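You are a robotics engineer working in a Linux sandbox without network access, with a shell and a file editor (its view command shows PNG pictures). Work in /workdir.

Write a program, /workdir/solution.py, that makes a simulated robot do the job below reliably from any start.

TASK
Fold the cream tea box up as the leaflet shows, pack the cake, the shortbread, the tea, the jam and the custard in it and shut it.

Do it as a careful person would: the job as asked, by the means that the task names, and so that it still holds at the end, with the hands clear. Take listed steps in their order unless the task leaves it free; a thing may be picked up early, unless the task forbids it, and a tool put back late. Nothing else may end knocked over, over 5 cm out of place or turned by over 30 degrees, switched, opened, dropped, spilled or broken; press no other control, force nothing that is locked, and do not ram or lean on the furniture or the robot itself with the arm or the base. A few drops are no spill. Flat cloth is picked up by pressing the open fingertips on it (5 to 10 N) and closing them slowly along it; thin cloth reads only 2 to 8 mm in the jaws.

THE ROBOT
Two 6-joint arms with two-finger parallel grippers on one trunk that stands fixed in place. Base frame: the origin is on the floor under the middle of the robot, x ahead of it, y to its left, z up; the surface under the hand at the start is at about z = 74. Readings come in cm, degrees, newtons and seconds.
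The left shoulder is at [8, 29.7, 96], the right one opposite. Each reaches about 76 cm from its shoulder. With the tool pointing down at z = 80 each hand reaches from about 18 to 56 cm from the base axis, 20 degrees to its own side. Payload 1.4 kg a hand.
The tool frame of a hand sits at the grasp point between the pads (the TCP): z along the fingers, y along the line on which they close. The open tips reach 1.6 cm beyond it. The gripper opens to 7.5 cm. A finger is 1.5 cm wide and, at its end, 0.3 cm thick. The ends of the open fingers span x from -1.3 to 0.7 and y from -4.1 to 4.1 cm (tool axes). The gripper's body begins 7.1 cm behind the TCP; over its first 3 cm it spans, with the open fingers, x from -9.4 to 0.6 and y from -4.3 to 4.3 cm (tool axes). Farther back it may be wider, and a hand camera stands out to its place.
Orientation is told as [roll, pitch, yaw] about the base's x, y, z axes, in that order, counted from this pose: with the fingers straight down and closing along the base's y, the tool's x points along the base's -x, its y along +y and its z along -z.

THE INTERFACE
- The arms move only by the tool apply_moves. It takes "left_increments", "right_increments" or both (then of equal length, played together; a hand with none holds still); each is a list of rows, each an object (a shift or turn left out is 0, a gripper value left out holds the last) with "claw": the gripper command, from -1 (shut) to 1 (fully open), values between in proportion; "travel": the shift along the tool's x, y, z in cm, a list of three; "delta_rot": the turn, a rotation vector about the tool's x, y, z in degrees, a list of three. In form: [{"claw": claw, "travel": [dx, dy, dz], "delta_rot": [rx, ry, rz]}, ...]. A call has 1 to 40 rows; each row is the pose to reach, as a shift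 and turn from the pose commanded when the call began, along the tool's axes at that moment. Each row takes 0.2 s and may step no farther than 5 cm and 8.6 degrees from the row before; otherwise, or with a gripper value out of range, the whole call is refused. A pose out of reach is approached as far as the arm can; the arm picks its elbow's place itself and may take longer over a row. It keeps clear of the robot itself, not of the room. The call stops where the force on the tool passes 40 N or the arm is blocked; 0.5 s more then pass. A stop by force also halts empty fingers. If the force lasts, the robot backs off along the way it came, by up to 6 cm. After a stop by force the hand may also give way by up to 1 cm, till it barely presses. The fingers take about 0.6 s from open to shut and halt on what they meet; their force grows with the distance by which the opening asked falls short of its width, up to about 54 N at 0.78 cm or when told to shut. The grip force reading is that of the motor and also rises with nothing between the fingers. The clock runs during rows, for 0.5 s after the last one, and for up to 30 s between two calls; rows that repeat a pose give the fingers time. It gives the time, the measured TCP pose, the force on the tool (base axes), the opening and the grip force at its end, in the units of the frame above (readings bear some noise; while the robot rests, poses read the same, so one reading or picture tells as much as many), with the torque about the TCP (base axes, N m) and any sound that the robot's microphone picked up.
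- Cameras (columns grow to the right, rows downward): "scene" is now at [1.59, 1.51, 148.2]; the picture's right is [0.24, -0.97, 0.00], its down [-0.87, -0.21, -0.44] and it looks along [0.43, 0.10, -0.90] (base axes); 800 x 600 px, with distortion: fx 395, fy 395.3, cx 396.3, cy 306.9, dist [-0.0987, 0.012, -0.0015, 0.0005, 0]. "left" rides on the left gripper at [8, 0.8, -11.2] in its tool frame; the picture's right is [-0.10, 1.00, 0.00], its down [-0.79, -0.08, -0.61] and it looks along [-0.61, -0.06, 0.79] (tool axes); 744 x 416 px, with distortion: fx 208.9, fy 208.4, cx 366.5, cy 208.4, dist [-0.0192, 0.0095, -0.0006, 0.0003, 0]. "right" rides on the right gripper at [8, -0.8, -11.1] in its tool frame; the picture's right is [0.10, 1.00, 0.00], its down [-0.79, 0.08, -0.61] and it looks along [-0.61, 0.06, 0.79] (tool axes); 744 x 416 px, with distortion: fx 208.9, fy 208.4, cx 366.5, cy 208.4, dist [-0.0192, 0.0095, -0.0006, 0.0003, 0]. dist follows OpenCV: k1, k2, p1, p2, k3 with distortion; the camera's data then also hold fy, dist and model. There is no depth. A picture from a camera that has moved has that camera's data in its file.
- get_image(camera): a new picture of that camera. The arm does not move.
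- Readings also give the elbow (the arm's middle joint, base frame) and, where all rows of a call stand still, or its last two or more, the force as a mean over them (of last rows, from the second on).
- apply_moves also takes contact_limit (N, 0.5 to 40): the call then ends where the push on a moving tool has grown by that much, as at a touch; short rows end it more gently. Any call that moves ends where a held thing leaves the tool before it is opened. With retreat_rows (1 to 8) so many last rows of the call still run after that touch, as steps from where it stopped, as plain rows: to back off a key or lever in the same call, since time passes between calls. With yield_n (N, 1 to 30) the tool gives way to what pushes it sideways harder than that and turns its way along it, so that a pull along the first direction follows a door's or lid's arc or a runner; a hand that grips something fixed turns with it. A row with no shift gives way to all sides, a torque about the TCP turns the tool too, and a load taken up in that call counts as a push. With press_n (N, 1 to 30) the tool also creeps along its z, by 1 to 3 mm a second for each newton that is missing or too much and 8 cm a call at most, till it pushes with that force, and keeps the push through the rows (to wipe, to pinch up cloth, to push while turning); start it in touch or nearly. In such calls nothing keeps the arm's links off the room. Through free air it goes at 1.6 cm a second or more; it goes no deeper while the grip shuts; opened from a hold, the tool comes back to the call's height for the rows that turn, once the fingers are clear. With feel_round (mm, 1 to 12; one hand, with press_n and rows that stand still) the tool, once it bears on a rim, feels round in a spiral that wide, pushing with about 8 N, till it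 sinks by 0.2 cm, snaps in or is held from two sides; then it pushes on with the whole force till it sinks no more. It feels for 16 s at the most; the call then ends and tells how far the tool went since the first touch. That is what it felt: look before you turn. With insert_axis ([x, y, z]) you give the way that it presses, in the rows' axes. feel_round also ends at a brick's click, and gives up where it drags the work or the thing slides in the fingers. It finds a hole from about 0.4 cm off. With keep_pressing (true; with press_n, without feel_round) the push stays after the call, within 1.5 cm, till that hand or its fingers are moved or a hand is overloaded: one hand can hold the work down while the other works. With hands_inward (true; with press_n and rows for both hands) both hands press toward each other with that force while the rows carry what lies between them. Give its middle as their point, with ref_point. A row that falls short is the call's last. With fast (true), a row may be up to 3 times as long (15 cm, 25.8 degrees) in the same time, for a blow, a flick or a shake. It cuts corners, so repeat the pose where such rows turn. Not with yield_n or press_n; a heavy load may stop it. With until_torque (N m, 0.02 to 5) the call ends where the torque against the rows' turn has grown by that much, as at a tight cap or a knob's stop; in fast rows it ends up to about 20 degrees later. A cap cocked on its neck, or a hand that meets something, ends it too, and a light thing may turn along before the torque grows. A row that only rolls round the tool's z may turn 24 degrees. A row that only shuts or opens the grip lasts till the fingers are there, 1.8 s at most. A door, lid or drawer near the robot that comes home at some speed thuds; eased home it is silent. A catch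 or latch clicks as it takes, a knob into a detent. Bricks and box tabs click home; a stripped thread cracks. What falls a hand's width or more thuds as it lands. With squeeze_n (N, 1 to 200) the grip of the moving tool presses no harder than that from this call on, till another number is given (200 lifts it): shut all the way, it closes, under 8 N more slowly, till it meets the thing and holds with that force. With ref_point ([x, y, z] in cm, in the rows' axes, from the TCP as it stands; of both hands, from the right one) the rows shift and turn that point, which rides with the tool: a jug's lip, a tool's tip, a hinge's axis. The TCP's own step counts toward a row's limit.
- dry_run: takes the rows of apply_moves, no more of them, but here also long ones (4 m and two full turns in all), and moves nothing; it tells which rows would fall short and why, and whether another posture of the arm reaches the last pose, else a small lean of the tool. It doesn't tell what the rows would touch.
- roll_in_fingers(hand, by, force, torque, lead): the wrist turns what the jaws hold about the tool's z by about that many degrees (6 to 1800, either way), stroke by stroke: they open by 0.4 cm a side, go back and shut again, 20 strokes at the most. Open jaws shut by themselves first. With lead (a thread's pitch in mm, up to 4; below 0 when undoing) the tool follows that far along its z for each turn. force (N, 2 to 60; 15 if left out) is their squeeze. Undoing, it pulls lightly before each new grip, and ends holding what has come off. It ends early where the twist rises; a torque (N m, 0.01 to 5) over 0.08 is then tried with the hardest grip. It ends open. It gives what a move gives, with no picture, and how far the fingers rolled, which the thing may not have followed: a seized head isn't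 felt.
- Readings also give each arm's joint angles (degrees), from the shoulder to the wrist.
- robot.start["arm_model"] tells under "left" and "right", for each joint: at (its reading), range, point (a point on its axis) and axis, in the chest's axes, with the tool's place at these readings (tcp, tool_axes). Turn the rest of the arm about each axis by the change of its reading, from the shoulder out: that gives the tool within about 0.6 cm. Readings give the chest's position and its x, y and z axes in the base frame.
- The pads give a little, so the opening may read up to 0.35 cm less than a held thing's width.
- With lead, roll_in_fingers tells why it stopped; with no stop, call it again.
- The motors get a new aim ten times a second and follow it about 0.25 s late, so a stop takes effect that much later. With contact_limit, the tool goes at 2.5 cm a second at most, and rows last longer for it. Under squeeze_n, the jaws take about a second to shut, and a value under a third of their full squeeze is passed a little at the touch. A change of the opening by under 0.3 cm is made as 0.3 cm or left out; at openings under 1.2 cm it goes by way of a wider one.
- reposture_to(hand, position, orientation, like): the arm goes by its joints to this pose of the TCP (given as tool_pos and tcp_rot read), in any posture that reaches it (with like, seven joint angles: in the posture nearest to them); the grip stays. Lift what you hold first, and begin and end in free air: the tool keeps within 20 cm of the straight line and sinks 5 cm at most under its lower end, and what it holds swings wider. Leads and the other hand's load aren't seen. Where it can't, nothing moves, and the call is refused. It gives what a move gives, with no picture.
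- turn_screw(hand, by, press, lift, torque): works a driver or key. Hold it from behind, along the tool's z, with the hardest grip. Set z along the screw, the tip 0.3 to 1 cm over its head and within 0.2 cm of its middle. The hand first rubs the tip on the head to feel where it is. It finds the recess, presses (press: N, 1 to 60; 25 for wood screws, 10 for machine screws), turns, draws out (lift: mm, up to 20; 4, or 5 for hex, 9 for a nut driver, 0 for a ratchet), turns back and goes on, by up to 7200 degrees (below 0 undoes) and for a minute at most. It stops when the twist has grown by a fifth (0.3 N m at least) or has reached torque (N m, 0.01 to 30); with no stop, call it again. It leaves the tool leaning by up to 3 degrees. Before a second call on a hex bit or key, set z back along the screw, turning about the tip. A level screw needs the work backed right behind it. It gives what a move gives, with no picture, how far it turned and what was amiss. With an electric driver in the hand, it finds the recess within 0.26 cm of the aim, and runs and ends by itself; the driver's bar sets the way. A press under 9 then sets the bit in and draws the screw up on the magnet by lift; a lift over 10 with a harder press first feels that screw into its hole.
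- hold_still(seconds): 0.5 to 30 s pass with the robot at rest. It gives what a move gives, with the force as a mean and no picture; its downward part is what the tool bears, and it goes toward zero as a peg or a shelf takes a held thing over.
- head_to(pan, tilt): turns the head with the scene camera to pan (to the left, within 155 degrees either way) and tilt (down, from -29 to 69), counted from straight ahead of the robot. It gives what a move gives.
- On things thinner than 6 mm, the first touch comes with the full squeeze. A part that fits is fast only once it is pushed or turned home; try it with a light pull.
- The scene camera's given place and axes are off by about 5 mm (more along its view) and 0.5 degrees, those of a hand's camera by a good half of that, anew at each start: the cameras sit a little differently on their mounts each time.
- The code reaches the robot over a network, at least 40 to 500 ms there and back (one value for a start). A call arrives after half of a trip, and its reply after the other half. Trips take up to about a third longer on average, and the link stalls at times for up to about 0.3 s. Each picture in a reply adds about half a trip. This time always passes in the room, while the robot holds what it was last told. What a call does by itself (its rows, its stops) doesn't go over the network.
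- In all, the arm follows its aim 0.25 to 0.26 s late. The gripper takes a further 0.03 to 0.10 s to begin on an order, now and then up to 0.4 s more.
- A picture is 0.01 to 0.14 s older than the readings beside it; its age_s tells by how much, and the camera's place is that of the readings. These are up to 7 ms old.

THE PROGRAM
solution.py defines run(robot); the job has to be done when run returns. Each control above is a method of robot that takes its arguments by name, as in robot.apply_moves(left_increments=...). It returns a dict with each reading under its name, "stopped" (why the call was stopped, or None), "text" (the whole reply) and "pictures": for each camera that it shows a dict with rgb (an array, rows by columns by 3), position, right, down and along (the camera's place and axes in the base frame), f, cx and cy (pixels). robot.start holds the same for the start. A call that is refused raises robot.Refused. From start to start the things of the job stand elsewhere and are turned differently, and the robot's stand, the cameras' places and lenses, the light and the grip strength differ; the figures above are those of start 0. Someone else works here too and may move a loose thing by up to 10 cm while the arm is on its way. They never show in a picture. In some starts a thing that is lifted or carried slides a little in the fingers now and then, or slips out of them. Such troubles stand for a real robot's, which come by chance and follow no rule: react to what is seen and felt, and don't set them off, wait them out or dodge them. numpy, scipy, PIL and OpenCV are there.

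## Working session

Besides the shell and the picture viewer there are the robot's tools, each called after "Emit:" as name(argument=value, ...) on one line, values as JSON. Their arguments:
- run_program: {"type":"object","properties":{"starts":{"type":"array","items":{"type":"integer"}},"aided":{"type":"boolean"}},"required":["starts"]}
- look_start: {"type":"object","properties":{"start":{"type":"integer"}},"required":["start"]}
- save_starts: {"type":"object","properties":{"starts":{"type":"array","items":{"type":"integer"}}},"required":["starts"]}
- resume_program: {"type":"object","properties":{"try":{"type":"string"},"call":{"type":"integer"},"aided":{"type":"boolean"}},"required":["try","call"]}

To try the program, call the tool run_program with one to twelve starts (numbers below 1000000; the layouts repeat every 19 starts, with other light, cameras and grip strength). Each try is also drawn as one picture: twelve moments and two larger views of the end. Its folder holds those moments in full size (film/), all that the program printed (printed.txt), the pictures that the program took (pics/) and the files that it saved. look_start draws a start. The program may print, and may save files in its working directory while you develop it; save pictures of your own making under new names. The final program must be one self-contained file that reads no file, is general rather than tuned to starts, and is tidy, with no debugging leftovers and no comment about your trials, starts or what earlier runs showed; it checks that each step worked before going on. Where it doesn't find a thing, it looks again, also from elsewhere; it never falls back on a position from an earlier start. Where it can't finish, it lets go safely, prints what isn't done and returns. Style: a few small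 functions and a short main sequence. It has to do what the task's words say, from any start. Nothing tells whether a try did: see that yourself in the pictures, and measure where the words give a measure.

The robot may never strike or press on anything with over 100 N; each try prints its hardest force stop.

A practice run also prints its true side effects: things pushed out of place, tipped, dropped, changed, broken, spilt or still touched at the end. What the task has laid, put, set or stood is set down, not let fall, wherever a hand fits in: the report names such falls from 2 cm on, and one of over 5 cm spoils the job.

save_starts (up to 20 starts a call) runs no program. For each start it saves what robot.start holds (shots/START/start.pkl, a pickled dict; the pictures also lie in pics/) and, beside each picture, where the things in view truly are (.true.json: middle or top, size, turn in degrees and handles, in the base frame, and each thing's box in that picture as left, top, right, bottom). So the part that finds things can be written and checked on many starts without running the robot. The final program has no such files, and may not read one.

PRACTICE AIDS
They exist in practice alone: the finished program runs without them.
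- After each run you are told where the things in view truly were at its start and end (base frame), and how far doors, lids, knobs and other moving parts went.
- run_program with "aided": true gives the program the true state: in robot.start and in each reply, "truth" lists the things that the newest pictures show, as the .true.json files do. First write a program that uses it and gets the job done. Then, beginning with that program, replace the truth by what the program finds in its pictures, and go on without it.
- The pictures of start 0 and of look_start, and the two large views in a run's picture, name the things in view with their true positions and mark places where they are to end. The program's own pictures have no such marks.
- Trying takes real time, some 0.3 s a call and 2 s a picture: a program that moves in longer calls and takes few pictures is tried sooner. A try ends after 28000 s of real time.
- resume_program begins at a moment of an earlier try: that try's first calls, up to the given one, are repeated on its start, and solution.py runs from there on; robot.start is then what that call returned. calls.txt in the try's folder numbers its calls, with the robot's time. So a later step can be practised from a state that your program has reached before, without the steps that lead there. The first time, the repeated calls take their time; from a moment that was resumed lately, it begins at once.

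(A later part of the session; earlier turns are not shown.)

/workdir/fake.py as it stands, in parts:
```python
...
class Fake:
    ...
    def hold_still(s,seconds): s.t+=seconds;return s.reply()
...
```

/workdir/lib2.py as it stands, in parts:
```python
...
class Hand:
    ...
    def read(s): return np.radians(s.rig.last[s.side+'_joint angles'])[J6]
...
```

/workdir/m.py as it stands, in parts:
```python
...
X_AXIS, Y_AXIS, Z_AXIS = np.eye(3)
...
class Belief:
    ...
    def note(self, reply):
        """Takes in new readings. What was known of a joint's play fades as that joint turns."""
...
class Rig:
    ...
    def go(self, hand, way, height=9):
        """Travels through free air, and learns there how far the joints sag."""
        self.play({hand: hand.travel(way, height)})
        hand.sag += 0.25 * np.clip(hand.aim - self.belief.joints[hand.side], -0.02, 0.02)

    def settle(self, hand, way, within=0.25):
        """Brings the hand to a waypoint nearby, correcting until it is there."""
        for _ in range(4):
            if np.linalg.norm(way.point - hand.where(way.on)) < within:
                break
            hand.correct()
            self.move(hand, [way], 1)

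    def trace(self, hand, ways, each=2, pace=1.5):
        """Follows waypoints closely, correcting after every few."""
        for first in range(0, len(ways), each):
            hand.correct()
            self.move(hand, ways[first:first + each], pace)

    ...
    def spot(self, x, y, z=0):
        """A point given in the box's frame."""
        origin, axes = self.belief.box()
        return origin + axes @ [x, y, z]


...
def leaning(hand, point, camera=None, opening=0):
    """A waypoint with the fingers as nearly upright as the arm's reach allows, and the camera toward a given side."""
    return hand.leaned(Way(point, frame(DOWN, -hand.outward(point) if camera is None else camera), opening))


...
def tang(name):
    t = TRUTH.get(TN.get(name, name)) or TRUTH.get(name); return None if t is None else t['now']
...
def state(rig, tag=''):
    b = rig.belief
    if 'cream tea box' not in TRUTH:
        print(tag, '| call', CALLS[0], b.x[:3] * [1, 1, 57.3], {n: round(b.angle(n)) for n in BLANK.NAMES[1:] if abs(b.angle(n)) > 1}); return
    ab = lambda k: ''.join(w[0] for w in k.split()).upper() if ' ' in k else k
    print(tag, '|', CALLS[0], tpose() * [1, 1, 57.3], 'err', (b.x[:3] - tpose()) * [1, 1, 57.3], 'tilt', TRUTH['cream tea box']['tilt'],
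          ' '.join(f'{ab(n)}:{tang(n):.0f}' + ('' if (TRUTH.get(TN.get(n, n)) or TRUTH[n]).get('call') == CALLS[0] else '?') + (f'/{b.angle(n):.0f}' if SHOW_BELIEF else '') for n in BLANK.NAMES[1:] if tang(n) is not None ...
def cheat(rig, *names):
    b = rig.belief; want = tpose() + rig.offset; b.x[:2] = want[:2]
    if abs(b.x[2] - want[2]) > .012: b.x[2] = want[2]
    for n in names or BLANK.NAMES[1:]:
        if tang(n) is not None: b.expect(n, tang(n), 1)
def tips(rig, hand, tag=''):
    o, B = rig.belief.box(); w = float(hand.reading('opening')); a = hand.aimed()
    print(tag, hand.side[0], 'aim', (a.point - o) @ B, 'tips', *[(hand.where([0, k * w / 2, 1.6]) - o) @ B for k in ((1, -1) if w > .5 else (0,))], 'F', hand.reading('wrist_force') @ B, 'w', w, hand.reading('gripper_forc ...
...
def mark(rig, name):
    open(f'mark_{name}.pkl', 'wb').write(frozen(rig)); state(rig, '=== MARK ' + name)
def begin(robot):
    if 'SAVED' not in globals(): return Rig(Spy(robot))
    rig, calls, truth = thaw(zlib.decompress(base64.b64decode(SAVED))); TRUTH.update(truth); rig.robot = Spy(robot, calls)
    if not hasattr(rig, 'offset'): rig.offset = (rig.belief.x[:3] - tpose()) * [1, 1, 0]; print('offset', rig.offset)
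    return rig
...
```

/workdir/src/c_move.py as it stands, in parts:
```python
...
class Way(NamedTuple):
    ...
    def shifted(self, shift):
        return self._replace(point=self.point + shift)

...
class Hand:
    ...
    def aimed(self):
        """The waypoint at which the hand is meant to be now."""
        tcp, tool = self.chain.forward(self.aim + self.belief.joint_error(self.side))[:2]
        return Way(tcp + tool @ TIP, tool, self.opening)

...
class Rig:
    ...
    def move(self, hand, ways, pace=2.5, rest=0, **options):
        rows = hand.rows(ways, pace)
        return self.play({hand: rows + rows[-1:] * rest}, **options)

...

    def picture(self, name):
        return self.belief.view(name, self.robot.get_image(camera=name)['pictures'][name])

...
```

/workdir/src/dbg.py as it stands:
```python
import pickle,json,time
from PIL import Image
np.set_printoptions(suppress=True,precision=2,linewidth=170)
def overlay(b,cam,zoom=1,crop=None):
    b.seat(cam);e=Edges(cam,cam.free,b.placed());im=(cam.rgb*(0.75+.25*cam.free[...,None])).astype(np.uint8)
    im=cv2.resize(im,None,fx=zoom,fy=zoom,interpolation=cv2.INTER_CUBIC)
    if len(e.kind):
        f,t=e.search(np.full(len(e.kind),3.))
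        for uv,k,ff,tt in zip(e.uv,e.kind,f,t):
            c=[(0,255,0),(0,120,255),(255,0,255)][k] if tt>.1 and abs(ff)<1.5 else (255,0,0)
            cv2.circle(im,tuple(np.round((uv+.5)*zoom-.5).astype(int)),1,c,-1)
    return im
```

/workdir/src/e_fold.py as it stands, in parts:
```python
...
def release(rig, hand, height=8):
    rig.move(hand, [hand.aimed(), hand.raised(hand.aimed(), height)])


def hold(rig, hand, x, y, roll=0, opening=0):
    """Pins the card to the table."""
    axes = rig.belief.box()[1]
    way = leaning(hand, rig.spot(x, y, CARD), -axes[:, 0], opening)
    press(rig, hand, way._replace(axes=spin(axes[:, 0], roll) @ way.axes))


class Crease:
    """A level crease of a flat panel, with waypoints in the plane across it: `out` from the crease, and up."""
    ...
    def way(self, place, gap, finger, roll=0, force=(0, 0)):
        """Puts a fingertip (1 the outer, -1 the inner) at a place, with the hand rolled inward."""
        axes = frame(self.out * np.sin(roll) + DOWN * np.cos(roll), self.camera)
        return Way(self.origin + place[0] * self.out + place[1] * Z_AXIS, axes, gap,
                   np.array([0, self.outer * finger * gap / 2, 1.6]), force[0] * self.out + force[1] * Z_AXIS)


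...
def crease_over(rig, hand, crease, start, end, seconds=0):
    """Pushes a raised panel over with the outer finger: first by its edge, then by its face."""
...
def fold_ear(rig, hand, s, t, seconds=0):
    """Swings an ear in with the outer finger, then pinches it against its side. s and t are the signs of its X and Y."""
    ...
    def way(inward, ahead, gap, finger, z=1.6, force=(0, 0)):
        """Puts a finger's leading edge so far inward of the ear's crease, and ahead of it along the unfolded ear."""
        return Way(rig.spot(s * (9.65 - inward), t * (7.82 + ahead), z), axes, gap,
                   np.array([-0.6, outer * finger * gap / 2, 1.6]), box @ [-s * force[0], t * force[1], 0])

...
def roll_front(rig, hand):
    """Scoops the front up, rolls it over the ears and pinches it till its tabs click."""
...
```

```bash
cd /workdir; cat src/e_fold.py src/dev.py build.py; cat ex/e6.py ex/e8.py ex/e9.py; cat pr.sh
```

```text
# ---------------------------------------------------------------- folding

def press(rig, hand, way, newtons=20, height=9):
    """Sets the fingertips on the card and leaves them pressing."""
    rig.go(hand, way.shifted(1.2 * Z_AXIS), height)
    rig.settle(hand, way.shifted(1.2 * Z_AXIS))
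    rig.move(hand, [way] + [way.pressing(newtons * k) for k in (0.25, 0.5, 0.75, 1)], 1)


def release(rig, hand, height=8):
    rig.move(hand, [hand.aimed(), hand.raised(hand.aimed(), height)])


def hold(rig, hand, x, y, roll=0, opening=0):
    """Pins the card to the table."""
    axes = rig.belief.box()[1]
    way = leaning(hand, rig.spot(x, y, CARD), -axes[:, 0], opening)
    press(rig, hand, way._replace(axes=spin(axes[:, 0], roll) @ way.axes))


class Crease:
    """A level crease of a flat panel, with waypoints in the plane across it: `out` from the crease, and up."""

    def __init__(self, rig, name, along, camera):
        _, point, out, outline = BLANK.PANELS[name]
        axes = rig.belief.box()[1]
        self.length = np.sort((np.array(outline) - point) @ out)[-1]
        if name == 'inner':
            self.length -= 0.3
        self.origin = rig.spot(*np.add(point, along), CARD / 2)
        self.out, self.camera = axes @ [*out, 0], axes @ camera
        self.outer = np.sign(frame(DOWN, self.camera)[:, 1] @ self.out)

    def way(self, place, gap, finger, roll=0, force=(0, 0)):
        """Puts a fingertip (1 the outer, -1 the inner) at a place, with the hand rolled inward."""
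        axes = frame(self.out * np.sin(roll) + DOWN * np.cos(roll), self.camera)
        return Way(self.origin + place[0] * self.out + place[1] * Z_AXIS, axes, gap,
                   np.array([0, self.outer * finger * gap / 2, 1.6]), force[0] * self.out + force[1] * Z_AXIS)


def pry(rig, hand, crease, back=1.0):
    """Lifts a flat panel's edge off the table: one finger presses behind the crease, the other catches the edge."""
    span, push = back + crease.length, (0, -20)
    wide = min(OPEN, span + 1.3)
    astride = crease.way((wide / 2 - 0.7 - back, 0), wide, -1 / wide, -0.04, push)
    press(rig, hand, astride.pressing(0), height=7)
    for roll, rest in ((0.63, 0.2), (0.63, 0.4)):
        gap = span - 0.4
        rig.move(hand, [crease.way((gap / 2 - 0.5 - back, 0), gap, -1 / gap, -0.04, push)], 1, 2, squeeze_n=200)
        while hand.reading('gripper_force') < 10 and gap > span - 1.4:
            gap -= 0.31
            rig.move(hand, [hand.aimed()._replace(opening=gap).pressing(20)], 1, 1)
        tips(rig, hand, 'shut')
        width = float(hand.reading('opening'))
        rig.move(hand, [crease.way((-back, CARD / 2), width, -1, angle, push)._replace(opening=gap)
                        for angle in np.linspace(0.03, roll, 9)], 1.5)
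        tips(rig, hand, 'rolled')
        rig.move(hand, [crease.way((-back, CARD / 2), wide, -1, roll, push), astride], 1.5, 1)
        span = back + crease.length * np.cos(rest)
    release(rig, hand)


def crease_over(rig, hand, crease, start, end, seconds=0):
    """Pushes a raised panel over with the outer finger: first by its edge, then by its face."""
    length, radius = crease.length, crease.length - 1.4
    edge = length * np.array([np.cos(start), np.sin(start)])
    low = np.clip(edge[1] - 1.8, 0.2, radius)
    above = crease.way((edge[0] + 1.2, edge[1] + 1), OPEN, 1)
    rig.go(hand, above, 7)
    rig.settle(hand, above)
    rig.trace(hand, [crease.way((edge[0] + 1.2, low), OPEN, 1)])
    tips(rig, hand, 'ready')
    ways = [crease.way((edge[0], low), OPEN, 1), crease.way((edge[0], low), OPEN, 1, force=(-4, 0))]
    for angle in np.arange(start + 0.15, 1.3, 0.15):
        ways.append(crease.way((length * np.cos(angle), min(low + length * np.sin(angle) - edge[1], radius)), 5, 1, force=(-4, 2)))
    rig.move(hand, ways, 0.7)
    tips(rig, hand, 'edge')

    def face(a, off=0.2, push=4):
        normal = np.array([np.sin(a), -np.cos(a)])
        return crease.way(radius * np.array([np.cos(a), np.sin(a)]) + off * normal, 3, 1, force=-push * normal)

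    rig.trace(hand, [face(a, push=3) for a in np.radians([90, 100, 110])], 1)
    tips(rig, hand, 'face')
    rig.trace(hand, [face(a) for a in np.linspace(np.radians(122), end, 6)])
    tips(rig, hand, 'face')
    if seconds:
        rig.belief.note(rig.robot.hold_still(seconds=seconds))
    rig.move(hand, [face(a, 0.4, 0) for a in np.linspace(end, 1.6, 5)] + [crease.way((1.5, radius + 1), 3, 1), crease.way((1.5, 7), 3, 1)])
    tips(rig, hand, 'off')


def fold_ear(rig, hand, s, t, seconds=0):
    """Swings an ear in with the outer finger, then pinches it against its side. s and t are the signs of its X and Y."""
    box = rig.belief.box()[1]
    axes = frame(DOWN * np.cos(0.58) - t * box[:, 1] * np.sin(0.58), t * box[:, 1])
    outer = np.sign(axes[:, 1] @ box[:, 0]) * s

    def way(inward, ahead, gap, finger, z=1.6, force=(0, 0)):
        """Puts a finger's leading edge so far inward of the ear's crease, and ahead of it along the unfolded ear."""
        return Way(rig.spot(s * (9.65 - inward), t * (7.82 + ahead), z), axes, gap,
                   np.array([-0.6, outer * finger * gap / 2, 1.6]), box @ [-s * force[0], t * force[1], 0])

    def arc(degrees, radius, gap, finger):
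        a = np.radians(degrees)
        inward, ahead = radius * np.sin(a) - 0.15 * np.cos(a), radius * np.cos(a) + 0.5 * np.sin(a)
        return way(inward, ahead, gap or inward + np.interp(degrees, (120, 135), (3.3, 0.25)), finger, force=(np.cos(a), -np.sin(a)))

    above = way(-2.6, 4.7, 5, 1, 6.5)
    rig.go(hand, above, 8)
    rig.settle(hand, above)
    rig.trace(hand, [way(-2.6, 4.7, 5, 1)])
    tips(rig, hand, 'ready')
    for group in ((0, 15, 30), (45, 60, 75), (90, 100, 110)):
        rig.trace(hand, [arc(a, 4.7, 4, 1) for a in group], 3)
        tips(rig, hand, 'ear')
    rig.move(hand, [arc(75, 4.7, 4, 1), arc(50, 4.9, 4, 1), way(3, 6, 4, 1), way(1.8, 6, 5.1, -1)])
    tips(rig, hand, 'swap')
    for group in ((40, 70, 90), (105, 120), (135, 150, 165)):
        rig.trace(hand, [arc(a, np.interp(a, (70, 135), (2.8, 4.2)), None, -1) for a in group], 3)
        tips(rig, hand, 'pinch')
    if seconds:
        rig.belief.note(rig.robot.hold_still(seconds=seconds))
    rig.move(hand, [arc(a, 4.2, None, -1).pressing(0) for a in (150, 130, 110, 90, 65)] + [way(3.8, 3.5, 7, -1, 7.5)])
    tips(rig, hand, 'off')


def roll_front(rig, hand):
    """Scoops the front up, rolls it over the ears and pinches it till its tabs click."""
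    crease = Crease(rig, 'front', (0, 0), -X_AXIS)
    above = crease.way((12.5, 2), 0, 0, -0.75)
    rig.go(hand, above, 8)
    rig.settle(hand, above)
    rig.trace(hand, [crease.way((12.5, 0.3), 0, 0, -0.75)])
    tips(rig, hand, 'ready')
    rig.move(hand, [crease.way((9.8, 0.3), 0, 0, -0.75)], 1)
    tips(rig, hand, 'under')
    for group in ((15, 30, 45), (60, 75, 90)):
        rig.trace(hand, [crease.way(8.9 * np.array([np.cos(a), np.sin(a)]), 0, 0, -0.75 + 0.25 * a) for a in np.radians(group)], 3)
        tips(rig, hand, 'up')
    for a in np.radians([20, 40, 60, 75]):
        rig.trace(hand, [crease.way((-0.1 - 4 * np.sin(a), 5.6 + 4 * np.cos(a) - 0.3 * np.cos(a)), 0, 0, -0.35 + 0.27 * a)])
        tips(rig, hand, 'over')
    rig.trace(hand, [crease.way((-3.8, 6.8), 6, -1, 0)])
    tips(rig, hand, 'open')
    for a in np.radians([0, 20, 40, 55, 70]):
        place = np.array([-0.7 - 3.4 * np.cos(a), 5.6 - 3.4 * np.sin(a)])
        rig.trace(hand, [crease.way(place, 0.9 - 0.7 * a / 1.2 - place[0], -1, 0, (0, -1))])
        tips(rig, hand, 'down')
    rig.move(hand, [crease.way((-0.35, 2.2), 0.5, 0)], 1, 3, squeeze_n=25)
    tips(rig, hand, 'pinch')


# ---- development helpers
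import pickle, base64, zlib, time
np.set_printoptions(suppress=True, precision=1, linewidth=190)
TRUTH, SHOTS, CALLS, SHOW_BELIEF = {}, [], [0], False
class Spy:
    def __init__(s, robot, calls=0):
        s.r, s.start = robot, robot.start; CALLS[0] = calls; s.eat(robot.start)
    def eat(s, r):
        for t in r.get('truth', []) or []: TRUTH[t['name'].replace('cream tea box ', '')] = {**t, 'call': CALLS[0]}
    def __getattr__(s, name):
        f = getattr(s.r, name)
        if not callable(f) or name == 'Refused': return f
        def g(**kw):
            r = f(**kw); CALLS[0] += 1; s.eat(r)
            if name not in ('get_image', 'dry_run'):
                ex = [l for l in r['text'].split('\n') if l and not l.startswith(('left_', 'right_', 'chest', 'head', 'clock', 'left joints allow', 'right joints allow', 'stops so far'))]
                if ex: print('   !!', CALLS[0], ex)
            return r
        return g
TN = {'front': 'front wall', 'top': 'wall top', 'inner': 'inner wall', 'back': 'back wall', 'flap': 'lid flap', 'left wing': 'left lid wing', 'right wing': 'right lid wing'}
def tang(name):
    t = TRUTH.get(TN.get(name, name)) or TRUTH.get(name); return None if t is None else t['now']
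def tpose():
    b = TRUTH['cream tea box']; return np.array([*b['centre'][:2], np.radians(b['yaw'] % 360 - 180)])
def state(rig, tag=''):
    b = rig.belief
    if 'cream tea box' not in TRUTH:
        print(tag, '| call', CALLS[0], b.x[:3] * [1, 1, 57.3], {n: round(b.angle(n)) for n in BLANK.NAMES[1:] if abs(b.angle(n)) > 1}); return
    ab = lambda k: ''.join(w[0] for w in k.split()).upper() if ' ' in k else k
    print(tag, '|', CALLS[0], tpose() * [1, 1, 57.3], 'err', (b.x[:3] - tpose()) * [1, 1, 57.3], 'tilt', TRUTH['cream tea box']['tilt'],
          ' '.join(f'{ab(n)}:{tang(n):.0f}' + ('' if (TRUTH.get(TN.get(n, n)) or TRUTH[n]).get('call') == CALLS[0] else '?') + (f'/{b.angle(n):.0f}' if SHOW_BELIEF else '') for n in BLANK.NAMES[1:] if tang(n) is not None and (abs(tang(n)) > 1 or abs(b.angle(n)) > 1)))
def cheat(rig, *names):
    b = rig.belief; want = tpose() + rig.offset; b.x[:2] = want[:2]
    if abs(b.x[2] - want[2]) > .012: b.x[2] = want[2]
    for n in names or BLANK.NAMES[1:]:
        if tang(n) is not None: b.expect(n, tang(n), 1)
def tips(rig, hand, tag=''):
    o, B = rig.belief.box(); w = float(hand.reading('opening')); a = hand.aimed()
    print(tag, hand.side[0], 'aim', (a.point - o) @ B, 'tips', *[(hand.where([0, k * w / 2, 1.6]) - o) @ B for k in ((1, -1) if w > .5 else (0,))], 'F', hand.reading('wrist_force') @ B, 'w', w, hand.reading('gripper_force'), end=' '); state(rig)
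def frozen(rig):
    rig.belief.readings = {k: v for k, v in rig.belief.readings.items() if k not in ('pictures', 'text', 'truth')}
    robot, rig.robot = rig.robot, None
    def plain(o):
        if isinstance(o, (Rig, Hand, Belief, Chain)): return ('obj', type(o).__name__, id(o), {k: plain(v) for k, v in o.__dict__.items()})
        if isinstance(o, dict): return {k: plain(v) for k, v in o.items()}
        if isinstance(o, tuple) and hasattr(o, '_fields'): return ('nt', type(o).__name__, [plain(v) for v in o])
        return o
    d = pickle.dumps((plain(rig), CALLS[0], TRUTH)); rig.robot = robot; return d
def thaw(data):
    seen = {}
    def rich(o):
        if isinstance(o, tuple) and len(o) == 4 and isinstance(o[0], str) and o[0] == 'obj':
            if o[2] not in seen:
                seen[o[2]] = x = object.__new__(globals()[o[1]]); x.__dict__.update({k: rich(v) for k, v in o[3].items()})
            return seen[o[2]]
        if isinstance(o, tuple) and len(o) == 3 and isinstance(o[0], str) and o[0] == 'nt': return globals()[o[1]](*[rich(v) for v in o[2]])
        if isinstance(o, dict): return {k: rich(v) for k, v in o.items()}
        return o
    p, calls, truth = pickle.loads(data); return rich(p), calls, truth
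def mark(rig, name):
    open(f'mark_{name}.pkl', 'wb').write(frozen(rig)); state(rig, '=== MARK ' + name)
def begin(robot):
    if 'SAVED' not in globals(): return Rig(Spy(robot))
    rig, calls, truth = thaw(zlib.decompress(base64.b64decode(SAVED))); TRUTH.update(truth); rig.robot = Spy(robot, calls)
    if not hasattr(rig, 'offset'): rig.offset = (rig.belief.x[:3] - tpose()) * [1, 1, 0]; print('offset', rig.offset)
    return rig
_picture = Rig.picture
def picture(rig, name):
    pic = rig.robot.get_image(camera=name)['pictures'][name]
    ok, jpg = cv2.imencode('.png', pic['rgb'])
    open(f'shot_{CALLS[0]:04d}_{name}.pkl', 'wb').write(pickle.dumps((name, {**pic, 'rgb': jpg}, frozen(rig))))
    return rig.belief.view(name, pic)
Rig.picture = picture
def load_shot(f):
    name, pic, fr = pickle.load(open(f, 'rb')); pic['rgb'] = cv2.imdecode(pic['rgb'], 1); rig, calls, truth = thaw(fr)
    TRUTH.clear(); TRUTH.update(truth); CALLS[0] = calls; return rig, name, pic
_play = Rig.play
def play(rig, plans, **options):
    before = {h: (h.aim, h.command, h.drag, h.torque, h.sag + h.trim, rig.belief.joints[h.side]) for h in plans}
    ok = _play(rig, plans, **options)
    with open('track.log', 'a') as f:
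        for h in plans: print(CALLS[0], int(h.side == 'right'), int(ok), len(plans[h]), *np.concatenate(before[h]).round(5), *rig.belief.joints[h.side].round(5), *h.reading('wrist_force'), *h.reading('moment'), file=f)
    return ok
Rig.play = play
"""build.py EXPERIMENT [RUN MARK]: writes solution.py (and m.py)"""
import sys,glob,base64,zlib,pickle
core=''.join(open(f).read() for f in sorted(glob.glob('src/[a-z]_*.py')))
dev=open('src/dev.py').read()
open('m.py','w').write(core+dev+open('src/dbg.py').read())
if len(sys.argv)>1:
    out=core+dev
    if len(sys.argv)>2:
        d=glob.glob(f'runs/{int(sys.argv[2]):03d}_*')[0];data=open(f'{d}/mark_{sys.argv[3]}.pkl','rb').read()
        out+=f"SAVED={base64.b64encode(zlib.compress(data))!r}\n";print('resume',d,'call',pickle.loads(data)[1])
    open('solution.py','w').write(out+open(f'ex/{sys.argv[1]}.py').read())
def run(robot):
    rig = begin(robot); L, R = rig.left, rig.right
    for h in (L, R):
        h.sag, h.trim = np.zeros(6), np.zeros(6); resync(rig, h)
    for name in ('left side', 'right side'):
        pry(rig, R, Crease(rig, name, (0, -2), -Y_AXIS)); cheat(rig); state(rig, name)
    pry(rig, R, Crease(rig, 'inner', (-2.3, 0), -X_AXIS), 1.3); cheat(rig); state(rig, 'inner')
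    rig.go(R, leaning(R, rig.spot(0, -12, 8), -Y_AXIS, OPEN), 8)
    mark(rig, 'pried')
    hold(rig, L, -2.5, 11, -20)
    for name in ('left side', 'right side'):
        crease_over(rig, R, Crease(rig, name, (0, -4.5), -Y_AXIS), np.radians(max(15, tang(name))), np.radians(172)); cheat(rig)
    mark(rig, 'sides')
    for s in (1, -1):
        fold_ear(rig, R, s, -1, 155); cheat(rig)
    release(rig, L, 9)
    rig.go(L, leaning(L, rig.spot(0, 16, 9), -X_AXIS), 9)
    hold(rig, R, -2.5, -4.5, 27)
    for s in (1, -1):
        fold_ear(rig, L, s, 1, 155); cheat(rig)
    mark(rig, 'ears')
    roll_front(rig, L)
    mark(rig, 'pinch')
def run(robot):
    rig = begin(robot); L, R = rig.left, rig.right
    rig.move(R, [R.aimed().shifted(-8 * Y_AXIS + Z_AXIS)])
    fold_ear(rig, R, 1, -1, 3); cheat(rig)
    fold_ear(rig, R, -1, -1, 3); cheat(rig)
    release(rig, L, 9)
    rig.go(L, leaning(L, rig.spot(0, 16, 9), -X_AXIS), 9)
    hold(rig, R, -2.5, -4.5, 27)
    for s in (1, -1):
        fold_ear(rig, L, s, 1); cheat(rig)
    mark(rig, 'ears')
    roll_front(rig, L)
    mark(rig, 'pinch')
def run(robot):
    rig = begin(robot); L, R = rig.left, rig.right
    roll_front(rig, L)
    mark(rig, 'pinch')
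#!/bin/bash
d=$(ls -d runs/0* runs/[1-9]* 2>/dev/null | tail -1); [ -n "$1" ] && d=$(ls -d runs/$(printf %03d $1)_*)
sed 's/ err \[[^]]*\]//; s/ tilt 0//; s/  */ /g; s/\[ /[/g' $d/printed.txt | cut -c1-260
```

```bash
cd /workdir; ./pr.sh 30; ls runs/030_start9 runs/030_start9/film; ls v start0/pics; cat t6.py
```

```text
ready l aim [-0. 20.6 0.5] tips [-0.1 20.7 0.5] F [-4.5 -0.5 1.5] w 0.0 39.3 | 153 [38.1 -10.5 -3. ] top:13 inner:-1 LS:72 LFE:84 LBE:95 RS:73 RFE:81 RBE:95
under l aim [-0. 18. 0.5] tips [0.1 18.9 0.3] F [-2.4 6.1 2.9] w 0.0 39.6 | 154 [38.1 -10.5 -3. ] top:13 inner:-0 LS:72 LFE:84 LBE:95 RS:73 RFE:81 RBE:95
up l aim [-0. 14.4 6.4] tips [0.3 14.7 6. ] F [1.1 2.6 -3.5] w 0.0 39.1 | 155 [38.1 -10.5 -3. ] front:21 top:40 inner:11 LS:72 LFE:84 LBE:95 RS:73 RFE:81 RBE:95
up l aim [-0. 8.2 9. ] tips [-0.1 7.5 9.7] F [-5.2 5. 0.2] w 0.0 40.1 | 156 [38.1 -10.5 -3. ] front:75 top:32 inner:8 LS:72 LFE:84 LBE:95 RS:73 RFE:84 RBE:95
over l aim [-0. 6.7 9.2] tips [-0.2 6.2 9.6] F [-4.9 5.7 1.1] w 0.0 39.4 | 157 [38.1 -10.5 -3. ] front:83 top:31 inner:7 LS:71 LFE:87 LBE:95 RS:72 RFE:87 RBE:95
over l aim [-0. 5.5 8.6] tips [-0.2 5.3 9.2] F [-5.8 5.9 1.2] w 0.0 39.8 | 158 [38.1 -10.5 -3. ] front:90 top:30 inner:6 LS:71 LFE:98 LBE:95 RS:72 RFE:97 RBE:95
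over l aim [-0. 4.6 7.6] tips [-0.1 4. 8.2] F [-6.1 6.1 2.6] w 0.0 39.4 | 159 [38.1 -10.5 -3. ] front:95 top:38 inner:10 LS:72 LFE:109 LBE:95 RS:73 RFE:108 RBE:95
over l aim [-0. 4.2 6.7] tips [-0.2 3.8 7.6] F [-6.6 6.9 4.2] w 0.0 39.6 | 160 [38.1 -10.5 -3. ] front:95 top:41 inner:12 LS:73 LFE:112 LBE:95 RS:74 RFE:111 RBE:95
open l aim [-0. 7.4 6.9] tips [0.2 9.7 6.9] [0.2 3.6 7. ] F [5.7 -6.2 4.7] w 6.03 0.4 | 161 [38.1 -10.5 -3. ] front:96 top:49 inner:14 LS:74 LFE:119 LBE:95 RS:74 RFE:119 RBE:95
down l aim [-0. 6.6 5.7] tips [0.1 8.9 6.5] [0.1 3.8 6.6] F [-6.2 4.9 7.2] w 5.04 0.2 | 162 [38.1 -10.5 -3. ] front:96 top:51 inner:14 LS:75 LFE:120 LBE:95 RS:75 RFE:119 RBE:95
down l aim [-0. 6.6 4.6] tips [0.1 8.5 6.1] [0.1 3.8 6.2] F [-0.4 0.8 11.7] w 4.71 0.1 | 163 [38.1 -10.5 -3. ] front:96 top:52 inner:17 LS:76 LFE:122 LBE:95 RS:76 RFE:122 RBE:95
down l aim [-0. 6.7 3.6] tips [0.1 7.6 5.7] [0.2 3.8 5.9] F [3. -2.1 16.5] w 3.82 0.3 | 164 [38.1 -10.5 -3. ] front:96 top:54 inner:19 LS:77 LFE:123 LBE:95 RS:78 RFE:123 RBE:95
down l aim [-0. 7. 3.] tips [0.1 6.8 5.5] [0.1 3.8 5.7] F [-0. -3.3 17.4] w 3.01 1.0 | 165 [38.1 -10.5 -3. ] front:96 top:54 inner:21 LS:78 LFE:124 LBE:95 RS:78 RFE:124 RBE:95
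down l aim [-0. 7.3 2.6] tips [0.1 6. 5.4] [0.1 3.9 5.6] F [0.6 -3.8 19.1] w 2.09 2.1 | 166 [38.1 -10.5 -3. ] front:95 top:54 inner:23 LS:79 LFE:125 LBE:95 RS:79 RFE:125 RBE:95
pinch l aim [-0. 7.8 2.4] tips [0.2 6.1 5.3] [0.2 4.9 5.5] F [-3.9 -0. 11.9] w 1.2 0.6 | 167 [38.1 -10.5 -3. ] front:95 top:60 inner:19 LS:80 LFE:126 LBE:95 RS:80 RFE:126 RBE:95
=== MARK pinch | 167 [38.1 -10.5 -3. ] front:95 top:60 inner:19 LS:80 LFE:126 LBE:95 RS:80 RFE:126 RBE:95
runs/030_start9:
calls.txt
film
film.png
mark_pinch.pkl
printed.txt
solution.py
track.log

runs/030_start9/film:
00_174s.png
01_183s.png
02_197s.png
03_207s.png
04_220s.png
05_233s.png
06_233s.png
07_246s.png
08_259s.png
09_275s.png
10_290s.png
11_298s.png
start0/pics:
000_left.json
000_left.png
000_right.json
000_right.png
000_scene.json
000_scene.png

v:
a.png
b.png
c.png
sheet0.png
sheet1.png
sheet2.png
sheet3.png
"""t6.py EXP RUN MARK: run an experiment on the kinematic stand-in"""
from fake import *
from col import clearance,walls
import m,sys,glob,os
d=glob.glob(f'runs/{int(sys.argv[2]):03d}_*')[0];n=int(d.split('start')[-1])
s=pickle.load(open(f'shots/{n}/start.pkl','rb'));f=Fake(s);data=open(f'{d}/mark_{sys.argv[3]}.pkl','rb').read()
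r=thaw(data)[0]
for h in(r.left,r.right): f.q[h.side]=r.belief.joints[h.side];f.cmd[h.side]=h.sent
m.SAVED=base64.b64encode(zlib.compress(data));Rig.picture=m._picture;Belief.fit=lambda s,c:1;m.state=lambda *a:0;m.FAKE=True
worst=[(99,'')];RIG=[]
def hook(f):
    rig=RIG[0];q={h.side:f.q[h.side]-h.torque/h.STIFFNESS for h in(rig.left,rig.right)};worst[0]=min(worst[0],clearance(f.ch,q,f.w))
def tips(rig,hand=None,tag=''):
    mg=np.degrees(np.minimum(hand.aim-hand.chain.low,hand.chain.high-hand.aim)) if isinstance(hand,Hand) else np.zeros(1)
    print(f'{tag:10s} clear',worst[0],'margin',round(mg.min()),'j',mg.argmin()+1,[walls(rig.belief,h.side,h.aim,h.opening) for h in(rig.left,rig.right)] if len(sys.argv)>4 else '');worst[0]=(99,'')
f.hook=hook;m.tips=tips;m.mark=lambda rig,n:tips(rig,None,n);b=m.begin
def begin(robot): RIG.append(b(robot));return RIG[0]
m.begin=begin;m.tang=lambda n:15. if RIG[0].belief.angle(n)<1 and n in m.__dict__.get('PRIED',[]) else RIG[0].belief.angle(n)
exec(open(f'ex/{sys.argv[1]}.py').read(),m.__dict__)
t=time.time();m.run(f);print('robot s',f.t,'cpu',time.time()-t)
```

View /workdir/start0/pics/000_scene.png

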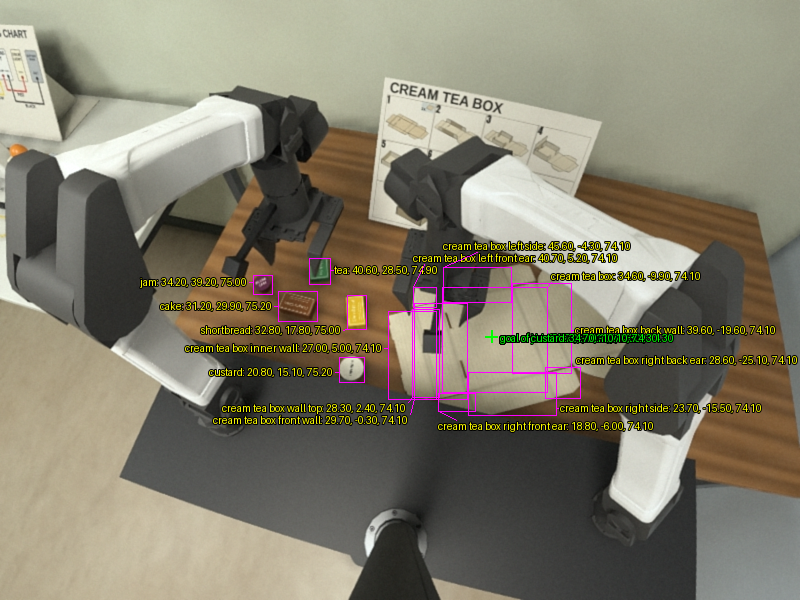

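```bash
cd /workdir; python3 - <<'E'
import re
s=open('src/e_fold.py').read()
s=s.replace('''    if seconds:
        rig.belief.note(rig.robot.hold_still(seconds=seconds))
''','''    rig.wait(seconds)
''')
open('src/e_fold.py','w').write(s)
s=open('src/c_move.py').read()
s=s.replace('''    def picture(self, name):''','''    def wait(self, seconds):
        for left in np.arange(seconds, 0.4, -30):
            self.belief.note(self.robot.hold_still(seconds=float(min(left, 30))))

    def picture(self, name):''')
open('src/c_move.py','w').write(s)
E
cat > ex/e10.py <<'E'
def run(robot):
    rig = begin(robot); L, R = rig.left, rig.right
    hold(rig, L, -2.5, 11, -20)
    for name, secs in (('left side', 30), ('right side', 120)):
        t = time.time()
        crease_over(rig, R, Crease(rig, name, (0, -4.5), -Y_AXIS), np.radians(max(15, tang(name))), np.radians(160), secs); cheat(rig)
        print('real', time.time() - t)
    rig.move(R, [R.aimed().shifted(-8 * Y_AXIS + Z_AXIS)])
    mark(rig, 'sides')
    for k in range(4):
        rig.wait(30); rig.move(R, [R.aimed()]); state(rig, 'wait')
E
python3 build.py e10 26 pried
```

```text
resume runs/026_start9 call 66
```

Emit:
resume_program(try="026_start9", call=66, aided=true)

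```text
start 9: the program ran to its end; ended at 456 s after 42 calls; force stops 0; side effects: teabox front is still touched; picture: runs/031_start9/film.png
truly, at the start (base frame, cm): cream tea box middle [39.3, -10.7, 74.1], turned 177.0 degrees; cake middle [24.3, 31.7, 75.2], turned 40.0 degrees; cream tea box inside top [39.3, -10.8, 74.3], turned 177.0 degrees; shortbread middle [30.7, 14.3, 75.0], turned -126.0 degrees; tea middle [47.9, 35.7, 74.9], turned -82.0 degrees; jam middle [53.3, 17.2, 75.0], turned -121.0 degrees; custard middle [43.6, 19.3, 75.2], turned 138.0 degrees; cream tea box right front ear middle [27.6, 0.7, 74.1], turned to -0.0 degrees (shut 90.0, open 0.0); cream tea box right side middle [27.0, -10.0, 74.1], turned to 0.0 degrees (shut 90.0, open 0.0); cream tea box front wall middle [39.9, 0.1, 74.1], turned to -0.0 degrees (shut 90.0, open 0.0); cream tea box wall top middle [40.1, 3.1, 74.1], turned to -0.0 degrees (shut 90.0, open 0.0); cream tea box right back ear middle [26.4, -20.7, 74.1], turned to 0.0 degrees (shut 90.0, open 0.0); cream tea box inner wall middle [40.2, 6.1, 74.1], turned to -0.0 degrees (shut 90.0, open 0.0); cream tea box back wall middle [38.7, -21.5, 74.1], turned to -0.0 degrees (shut 90.0, open 0.0); cream tea box left front ear middle [52.2, -0.6, 74.1], turned to -0.0 degrees (shut 90.0, open 0.0); cream tea box left side middle [51.6, -11.4, 74.1], turned to 0.0 degrees (shut 90.0, open 0.0)
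truly, at the end (base frame, cm): cream tea box middle [38.3, -10.7, 74.2], turned 178.0 degrees; cake middle [24.3, 31.7, 75.2], turned 40.0 degrees; cream tea box inside top [38.3, -10.8, 74.3], turned 178.0 degrees; shortbread middle [30.7, 14.3, 75.0], turned -126.0 degrees; tea middle [47.9, 35.7, 74.9], turned -82.0 degrees; jam middle [53.3, 17.2, 75.0], turned -121.0 degrees; custard middle [43.6, 19.3, 75.2], turned 138.0 degrees; cream tea box front wall middle [38.8, 0.2, 74.1], turned to -0.0 degrees (shut 90.0, open 0.0); cream tea box wall top middle [38.9, 3.1, 74.2], turned to 13.6 degrees (shut 90.0, open 0.0); cream tea box inner wall middle [39.0, 6.0, 74.9], turned to -1.1 degrees (shut 90.0, open 0.0); cream tea box right back ear middle [27.5, -20.9, 76.8], turned to -10.2 degrees (shut 90.0, open 0.0); cream tea box right front ear middle [28.5, 0.5, 76.8], turned to -9.9 degrees (shut 90.0, open 0.0); cream tea box left front ear middle [48.8, -0.3, 76.8], turned to -0.9 degrees (shut 90.0, open 0.0); cream tea box right lid wing middle [26.1, -31.6, 74.2], turned to 0.0 degrees (shut 90.0, open 0.0); cream tea box right side middle [28.5, -10.2, 76.8], turned to 87.1 degrees (shut 90.0, open 0.0); cream tea box back wall middle [37.8, -21.5, 74.2], turned to -0.0 degrees (shut 90.0, open 0.0)
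truly, parts that move: cream tea box right front ear turns from 90 (shut) to 0 (open) degrees: -0 at the start, -22.9 to 0.8 on the way, -9.9 at the end; cream tea box right side turns from 90 (shut) to 0 (open) degrees: 0 at the start, 0 to 145.9 on the way, 87.1 at the end; cream tea box front wall turns from 90 (shut) to 0 (open) degrees: -0 at the start, -0.1 to 2.2 on the way, -0 at the end; cream tea box wall top turns from 90 (shut) to 0 (open) degrees: -0 at the start, -0 to 38.8 on the way, 13.6 at the end; cream tea box right back ear turns from 90 (shut) to 0 (open) degrees: 0 at the start, -23.2 to 0.1 on the way, -10.2 at the end; cream tea box inner wall turns from 90 (shut) to 0 (open) degrees: -0 at the start, -1.3 to 14.5 on the way, -1.1 at the end; cream tea box back wall turns from 90 (shut) to 0 (open) degrees: -0 at the start, -1.8 to -0 on the way, -0 at the end; cream tea box left front ear turns from 90 (shut) to 0 (open) degrees: -0 at the start, -7 to -0 on the way, -0.9 at the end
ready r aim [11.9 -4.5  0.6] tips [ 8.2 -4.4  0.4] [15.7 -4.4  0.4] F [ 0.6 -0.2  2. ] w 7.5 0.1  | 73 [ 38.3 -10.5  -3. ] err [0.6 0.8 0. ] tilt 0 top:14 inner:-1 LS:25 RS:23
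edge r aim [ 9.2 -4.5  3.3] tips [ 7.1 -4.7  2.8] [12.2 -4.7  2.8] F [10.5  1.9 -2.3] w 5.06 2.1  | 74 [ 38.1 -10.5  -3. ] err [0.8 0.8 0. ] tilt 2 front:2 top:14 inner:-1 back:-1 LS:58 RS:23
face r aim [ 7.  -4.5  3.9] tips [ 5.9 -4.8  3.7] [ 8.9 -4.8  3.8] F [10.   0.1 -2.4] w 2.99 2.1  | 77 [ 37.9 -10.6  -4. ] err [1.  0.9 1. ] tilt 2 front:2 top:14 inner:-1 back:-2 LS:93 RS:23
face r aim [ 4.5 -4.5  1.7] tips [ 3.4 -4.7  2.3] [ 6.4 -4.7  2.3] F [ 6.6 -1.1  7.1] w 2.99 1.3  | 80 [ 37.9 -10.6  -4. ] err [1.  0.9 1. ] tilt 0 top:14 inner:-1 LS:137 LFE:-2 LBE:-2 RS:23
off r aim [ 9.6 -4.5  7.1] tips [ 7.5 -3.4  7.4] [10.4 -3.3  7.4] F [-0.8  0.3 -4. ] w 2.94 0.0  | 82 [ 37.8 -10.6  -4. ] err [1.1 0.9 1. ] tilt 0 top:14 inner:-1 LS:83 RS:23
real 58.777921199798584
ready r aim [-12.   -4.5   0.4] tips [-16.2  -4.9   0.3] [-8.7 -4.9  0.2] F [ 1.  -0.1  2.4] w 7.5 0.1  | 87 [ 37.8 -10.6  -4. ] err [0.6 0.8 0. ] tilt 0 top:14 inner:-1 LS:83? RS:23
edge r aim [-8.6 -4.5  3.5] tips [-11.2  -4.2   3.7] [-6.2 -4.1  3.7] F [-7.7 -2.1 -0.6] w 5.01 1.7  | 88 [ 38.2 -10.6  -3. ] err [ 0.2  0.8 -1. ] tilt 2 front:2 top:14 inner:-1 back:-1 LS:83 RS:67
face r aim [-7.  -4.5  3.9] tips [-8.8 -4.5  3.9] [-5.7 -4.5  3.9] F [-6.8  0.1  0.4] w 3.06 1.9  | 91 [ 38.2 -10.6  -3. ] err [ 0.2  0.8 -1. ] tilt 0 top:14 inner:-1 LS:83 RS:94
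face r aim [-4.5 -4.5  1.7] tips [-6.1 -4.4  2.5] [-3.  -4.4  2.5] F [-6.8 -0.7 11.6] w 3.04 1.3  | 94 [ 38.2 -10.6  -3. ] err [ 0.2  0.8 -1. ] tilt 0 top:14 inner:-1 LS:83 RS:139 RFE:-5 RBE:-4
off r aim [-9.7 -4.5  7.1] tips [-10.7  -4.5   6.9] [-7.7 -4.5  6.9] F [ 0.6 -0.4 -2.7] w 3.01 0.1  | 99 [ 38.3 -10.6  -3. ] err [ 0.1  0.8 -1. ] tilt 0 top:14 inner:-1 LS:83 RS:87 RFE:-10 RBE:-10
real 166.65249252319336
=== MARK sides | 100 [ 38.3 -10.6  -3. ] err [0.6 0.8 0. ] tilt 0 top:14 inner:-1 LS:83? RS:87 RFE:-10 RBE:-10
wait | 102 [ 38.3 -10.6  -3. ] err [0.6 0.8 0. ] tilt 0 top:14 inner:-1 LS:83? RS:87 RFE:-10 RBE:-10
wait | 104 [ 38.3 -10.6  -3. ] err [0.6 0.8 0. ] tilt 0 top:14 inner:-1 LS:83? RS:87 RFE:-10 RBE:-10
wait | 106 [ 38.3 -10.6  -3. ] err [0.6 0.8 0. ] tilt 0 top:14 inner:-1 LS:83? RS:87 RFE:-10 RBE:-10
wait | 108 [ 38.3 -10.7  -2. ] err [ 0.6  0.9 -1. ] tilt 0 top:14 inner:-1 LS:83? RS:87 RFE:-10 RBE:-10
```

```bash
cd /workdir; ./pr.sh
```

```text
ready r aim [11.9 -4.5 0.6] tips [8.2 -4.4 0.4] [15.7 -4.4 0.4] F [0.6 -0.2 2. ] w 7.5 0.1 | 73 [38.3 -10.5 -3. ] top:14 inner:-1 LS:25 RS:23
edge r aim [9.2 -4.5 3.3] tips [7.1 -4.7 2.8] [12.2 -4.7 2.8] F [10.5 1.9 -2.3] w 5.06 2.1 | 74 [38.1 -10.5 -3. ] tilt 2 front:2 top:14 inner:-1 back:-1 LS:58 RS:23
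face r aim [7. -4.5 3.9] tips [5.9 -4.8 3.7] [8.9 -4.8 3.8] F [10. 0.1 -2.4] w 2.99 2.1 | 77 [37.9 -10.6 -4. ] tilt 2 front:2 top:14 inner:-1 back:-2 LS:93 RS:23
face r aim [4.5 -4.5 1.7] tips [3.4 -4.7 2.3] [6.4 -4.7 2.3] F [6.6 -1.1 7.1] w 2.99 1.3 | 80 [37.9 -10.6 -4. ] top:14 inner:-1 LS:137 LFE:-2 LBE:-2 RS:23
off r aim [9.6 -4.5 7.1] tips [7.5 -3.4 7.4] [10.4 -3.3 7.4] F [-0.8 0.3 -4. ] w 2.94 0.0 | 82 [37.8 -10.6 -4. ] top:14 inner:-1 LS:83 RS:23
real 58.777921199798584
ready r aim [-12. -4.5 0.4] tips [-16.2 -4.9 0.3] [-8.7 -4.9 0.2] F [1. -0.1 2.4] w 7.5 0.1 | 87 [37.8 -10.6 -4. ] top:14 inner:-1 LS:83? RS:23
edge r aim [-8.6 -4.5 3.5] tips [-11.2 -4.2 3.7] [-6.2 -4.1 3.7] F [-7.7 -2.1 -0.6] w 5.01 1.7 | 88 [38.2 -10.6 -3. ] tilt 2 front:2 top:14 inner:-1 back:-1 LS:83 RS:67
face r aim [-7. -4.5 3.9] tips [-8.8 -4.5 3.9] [-5.7 -4.5 3.9] F [-6.8 0.1 0.4] w 3.06 1.9 | 91 [38.2 -10.6 -3. ] top:14 inner:-1 LS:83 RS:94
face r aim [-4.5 -4.5 1.7] tips [-6.1 -4.4 2.5] [-3. -4.4 2.5] F [-6.8 -0.7 11.6] w 3.04 1.3 | 94 [38.2 -10.6 -3. ] top:14 inner:-1 LS:83 RS:139 RFE:-5 RBE:-4
off r aim [-9.7 -4.5 7.1] tips [-10.7 -4.5 6.9] [-7.7 -4.5 6.9] F [0.6 -0.4 -2.7] w 3.01 0.1 | 99 [38.3 -10.6 -3. ] top:14 inner:-1 LS:83 RS:87 RFE:-10 RBE:-10
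real 166.65249252319336
=== MARK sides | 100 [38.3 -10.6 -3. ] top:14 inner:-1 LS:83? RS:87 RFE:-10 RBE:-10
wait | 102 [38.3 -10.6 -3. ] top:14 inner:-1 LS:83? RS:87 RFE:-10 RBE:-10
wait | 104 [38.3 -10.6 -3. ] top:14 inner:-1 LS:83? RS:87 RFE:-10 RBE:-10
wait | 106 [38.3 -10.6 -3. ] top:14 inner:-1 LS:83? RS:87 RFE:-10 RBE:-10
wait | 108 [38.3 -10.7 -2. ] top:14 inner:-1 LS:83? RS:87 RFE:-10 RBE:-10
```

```bash
cd /workdir; python3 - <<'E'
s=open('src/e_fold.py').read()
a=s.index('def roll_front')
s=s[:a]+'''def roll_front(rig, hand):
    """Scoops the front up, rolls it over the ears and pinches it till its tabs click."""
    crease = Crease(rig, 'front', (0, 0), -X_AXIS)
    above = crease.way((12.5, 2), 0, 0, -0.75)
    rig.go(hand, above, 8)
    rig.settle(hand, above)
    rig.trace(hand, [crease.way((12.5, 0.3), 0, 0, -0.75)])
    tips(rig, hand, 'ready')
    rig.move(hand, [crease.way((9.8, 0.3), 0, 0, -0.75)], 1)
    tips(rig, hand, 'under')
    for group in ((15, 30, 45), (60, 75, 85)):
        rig.trace(hand, [crease.way(8.9 * np.array([np.cos(a), np.sin(a)]), 0, 0, -0.75 + 0.25 * a) for a in np.radians(group)], 3)
        tips(rig, hand, 'up')
    for a in np.radians([25, 45, 65, 85]):
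        rig.trace(hand, [crease.way((0.8 - 4 * np.sin(a), 5.4 + 3.8 * np.cos(a)), 0, 0, -0.35 + 0.24 * a, (0, -2 * np.sin(a)))])
        tips(rig, hand, 'over')
    rig.trace(hand, [crease.way((-3.3, 5.6), 5, -1, 0, (0, -2))])
    tips(rig, hand, 'open')
    for a in np.radians([15, 35, 55, 70]):
        place = np.array([-0.5 - 3.0 * np.cos(a), 5.6 - 3.2 * np.sin(a)])
        rig.trace(hand, [crease.way(place, 0.9 - 0.7 * a / 1.2 - place[0], -1, 0, (0, -1))])
        tips(rig, hand, 'down')
    rig.move(hand, [crease.way((-0.35, 2.2), 0.5, 0)], 1, 3, squeeze_n=25)
    tips(rig, hand, 'pinch')
    rig.move(hand, [crease.way((-0.35, 2.2), 4, 0)], 1, 2)
    tips(rig, hand, 'let go')
'''
open('src/e_fold.py','w').write(s)
E
cat > ex/e8.py <<'E'
def run(robot):
    rig = begin(robot); L, R = rig.left, rig.right
    fold_ear(rig, R, 1, -1, 3); cheat(rig)
    fold_ear(rig, R, -1, -1, 3); cheat(rig)
    release(rig, L, 9)
    rig.go(L, leaning(L, rig.spot(0, 16, 9), -X_AXIS), 9)
    hold(rig, R, -2.5, -4.5, 27)
    for s in (1, -1):
        fold_ear(rig, L, s, 1, 1); cheat(rig)
    mark(rig, 'ears')
    roll_front(rig, L)
    mark(rig, 'pinch')
E
python3 build.py e8 31 sides
```

```text
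resume runs/031_start9 call 100
```

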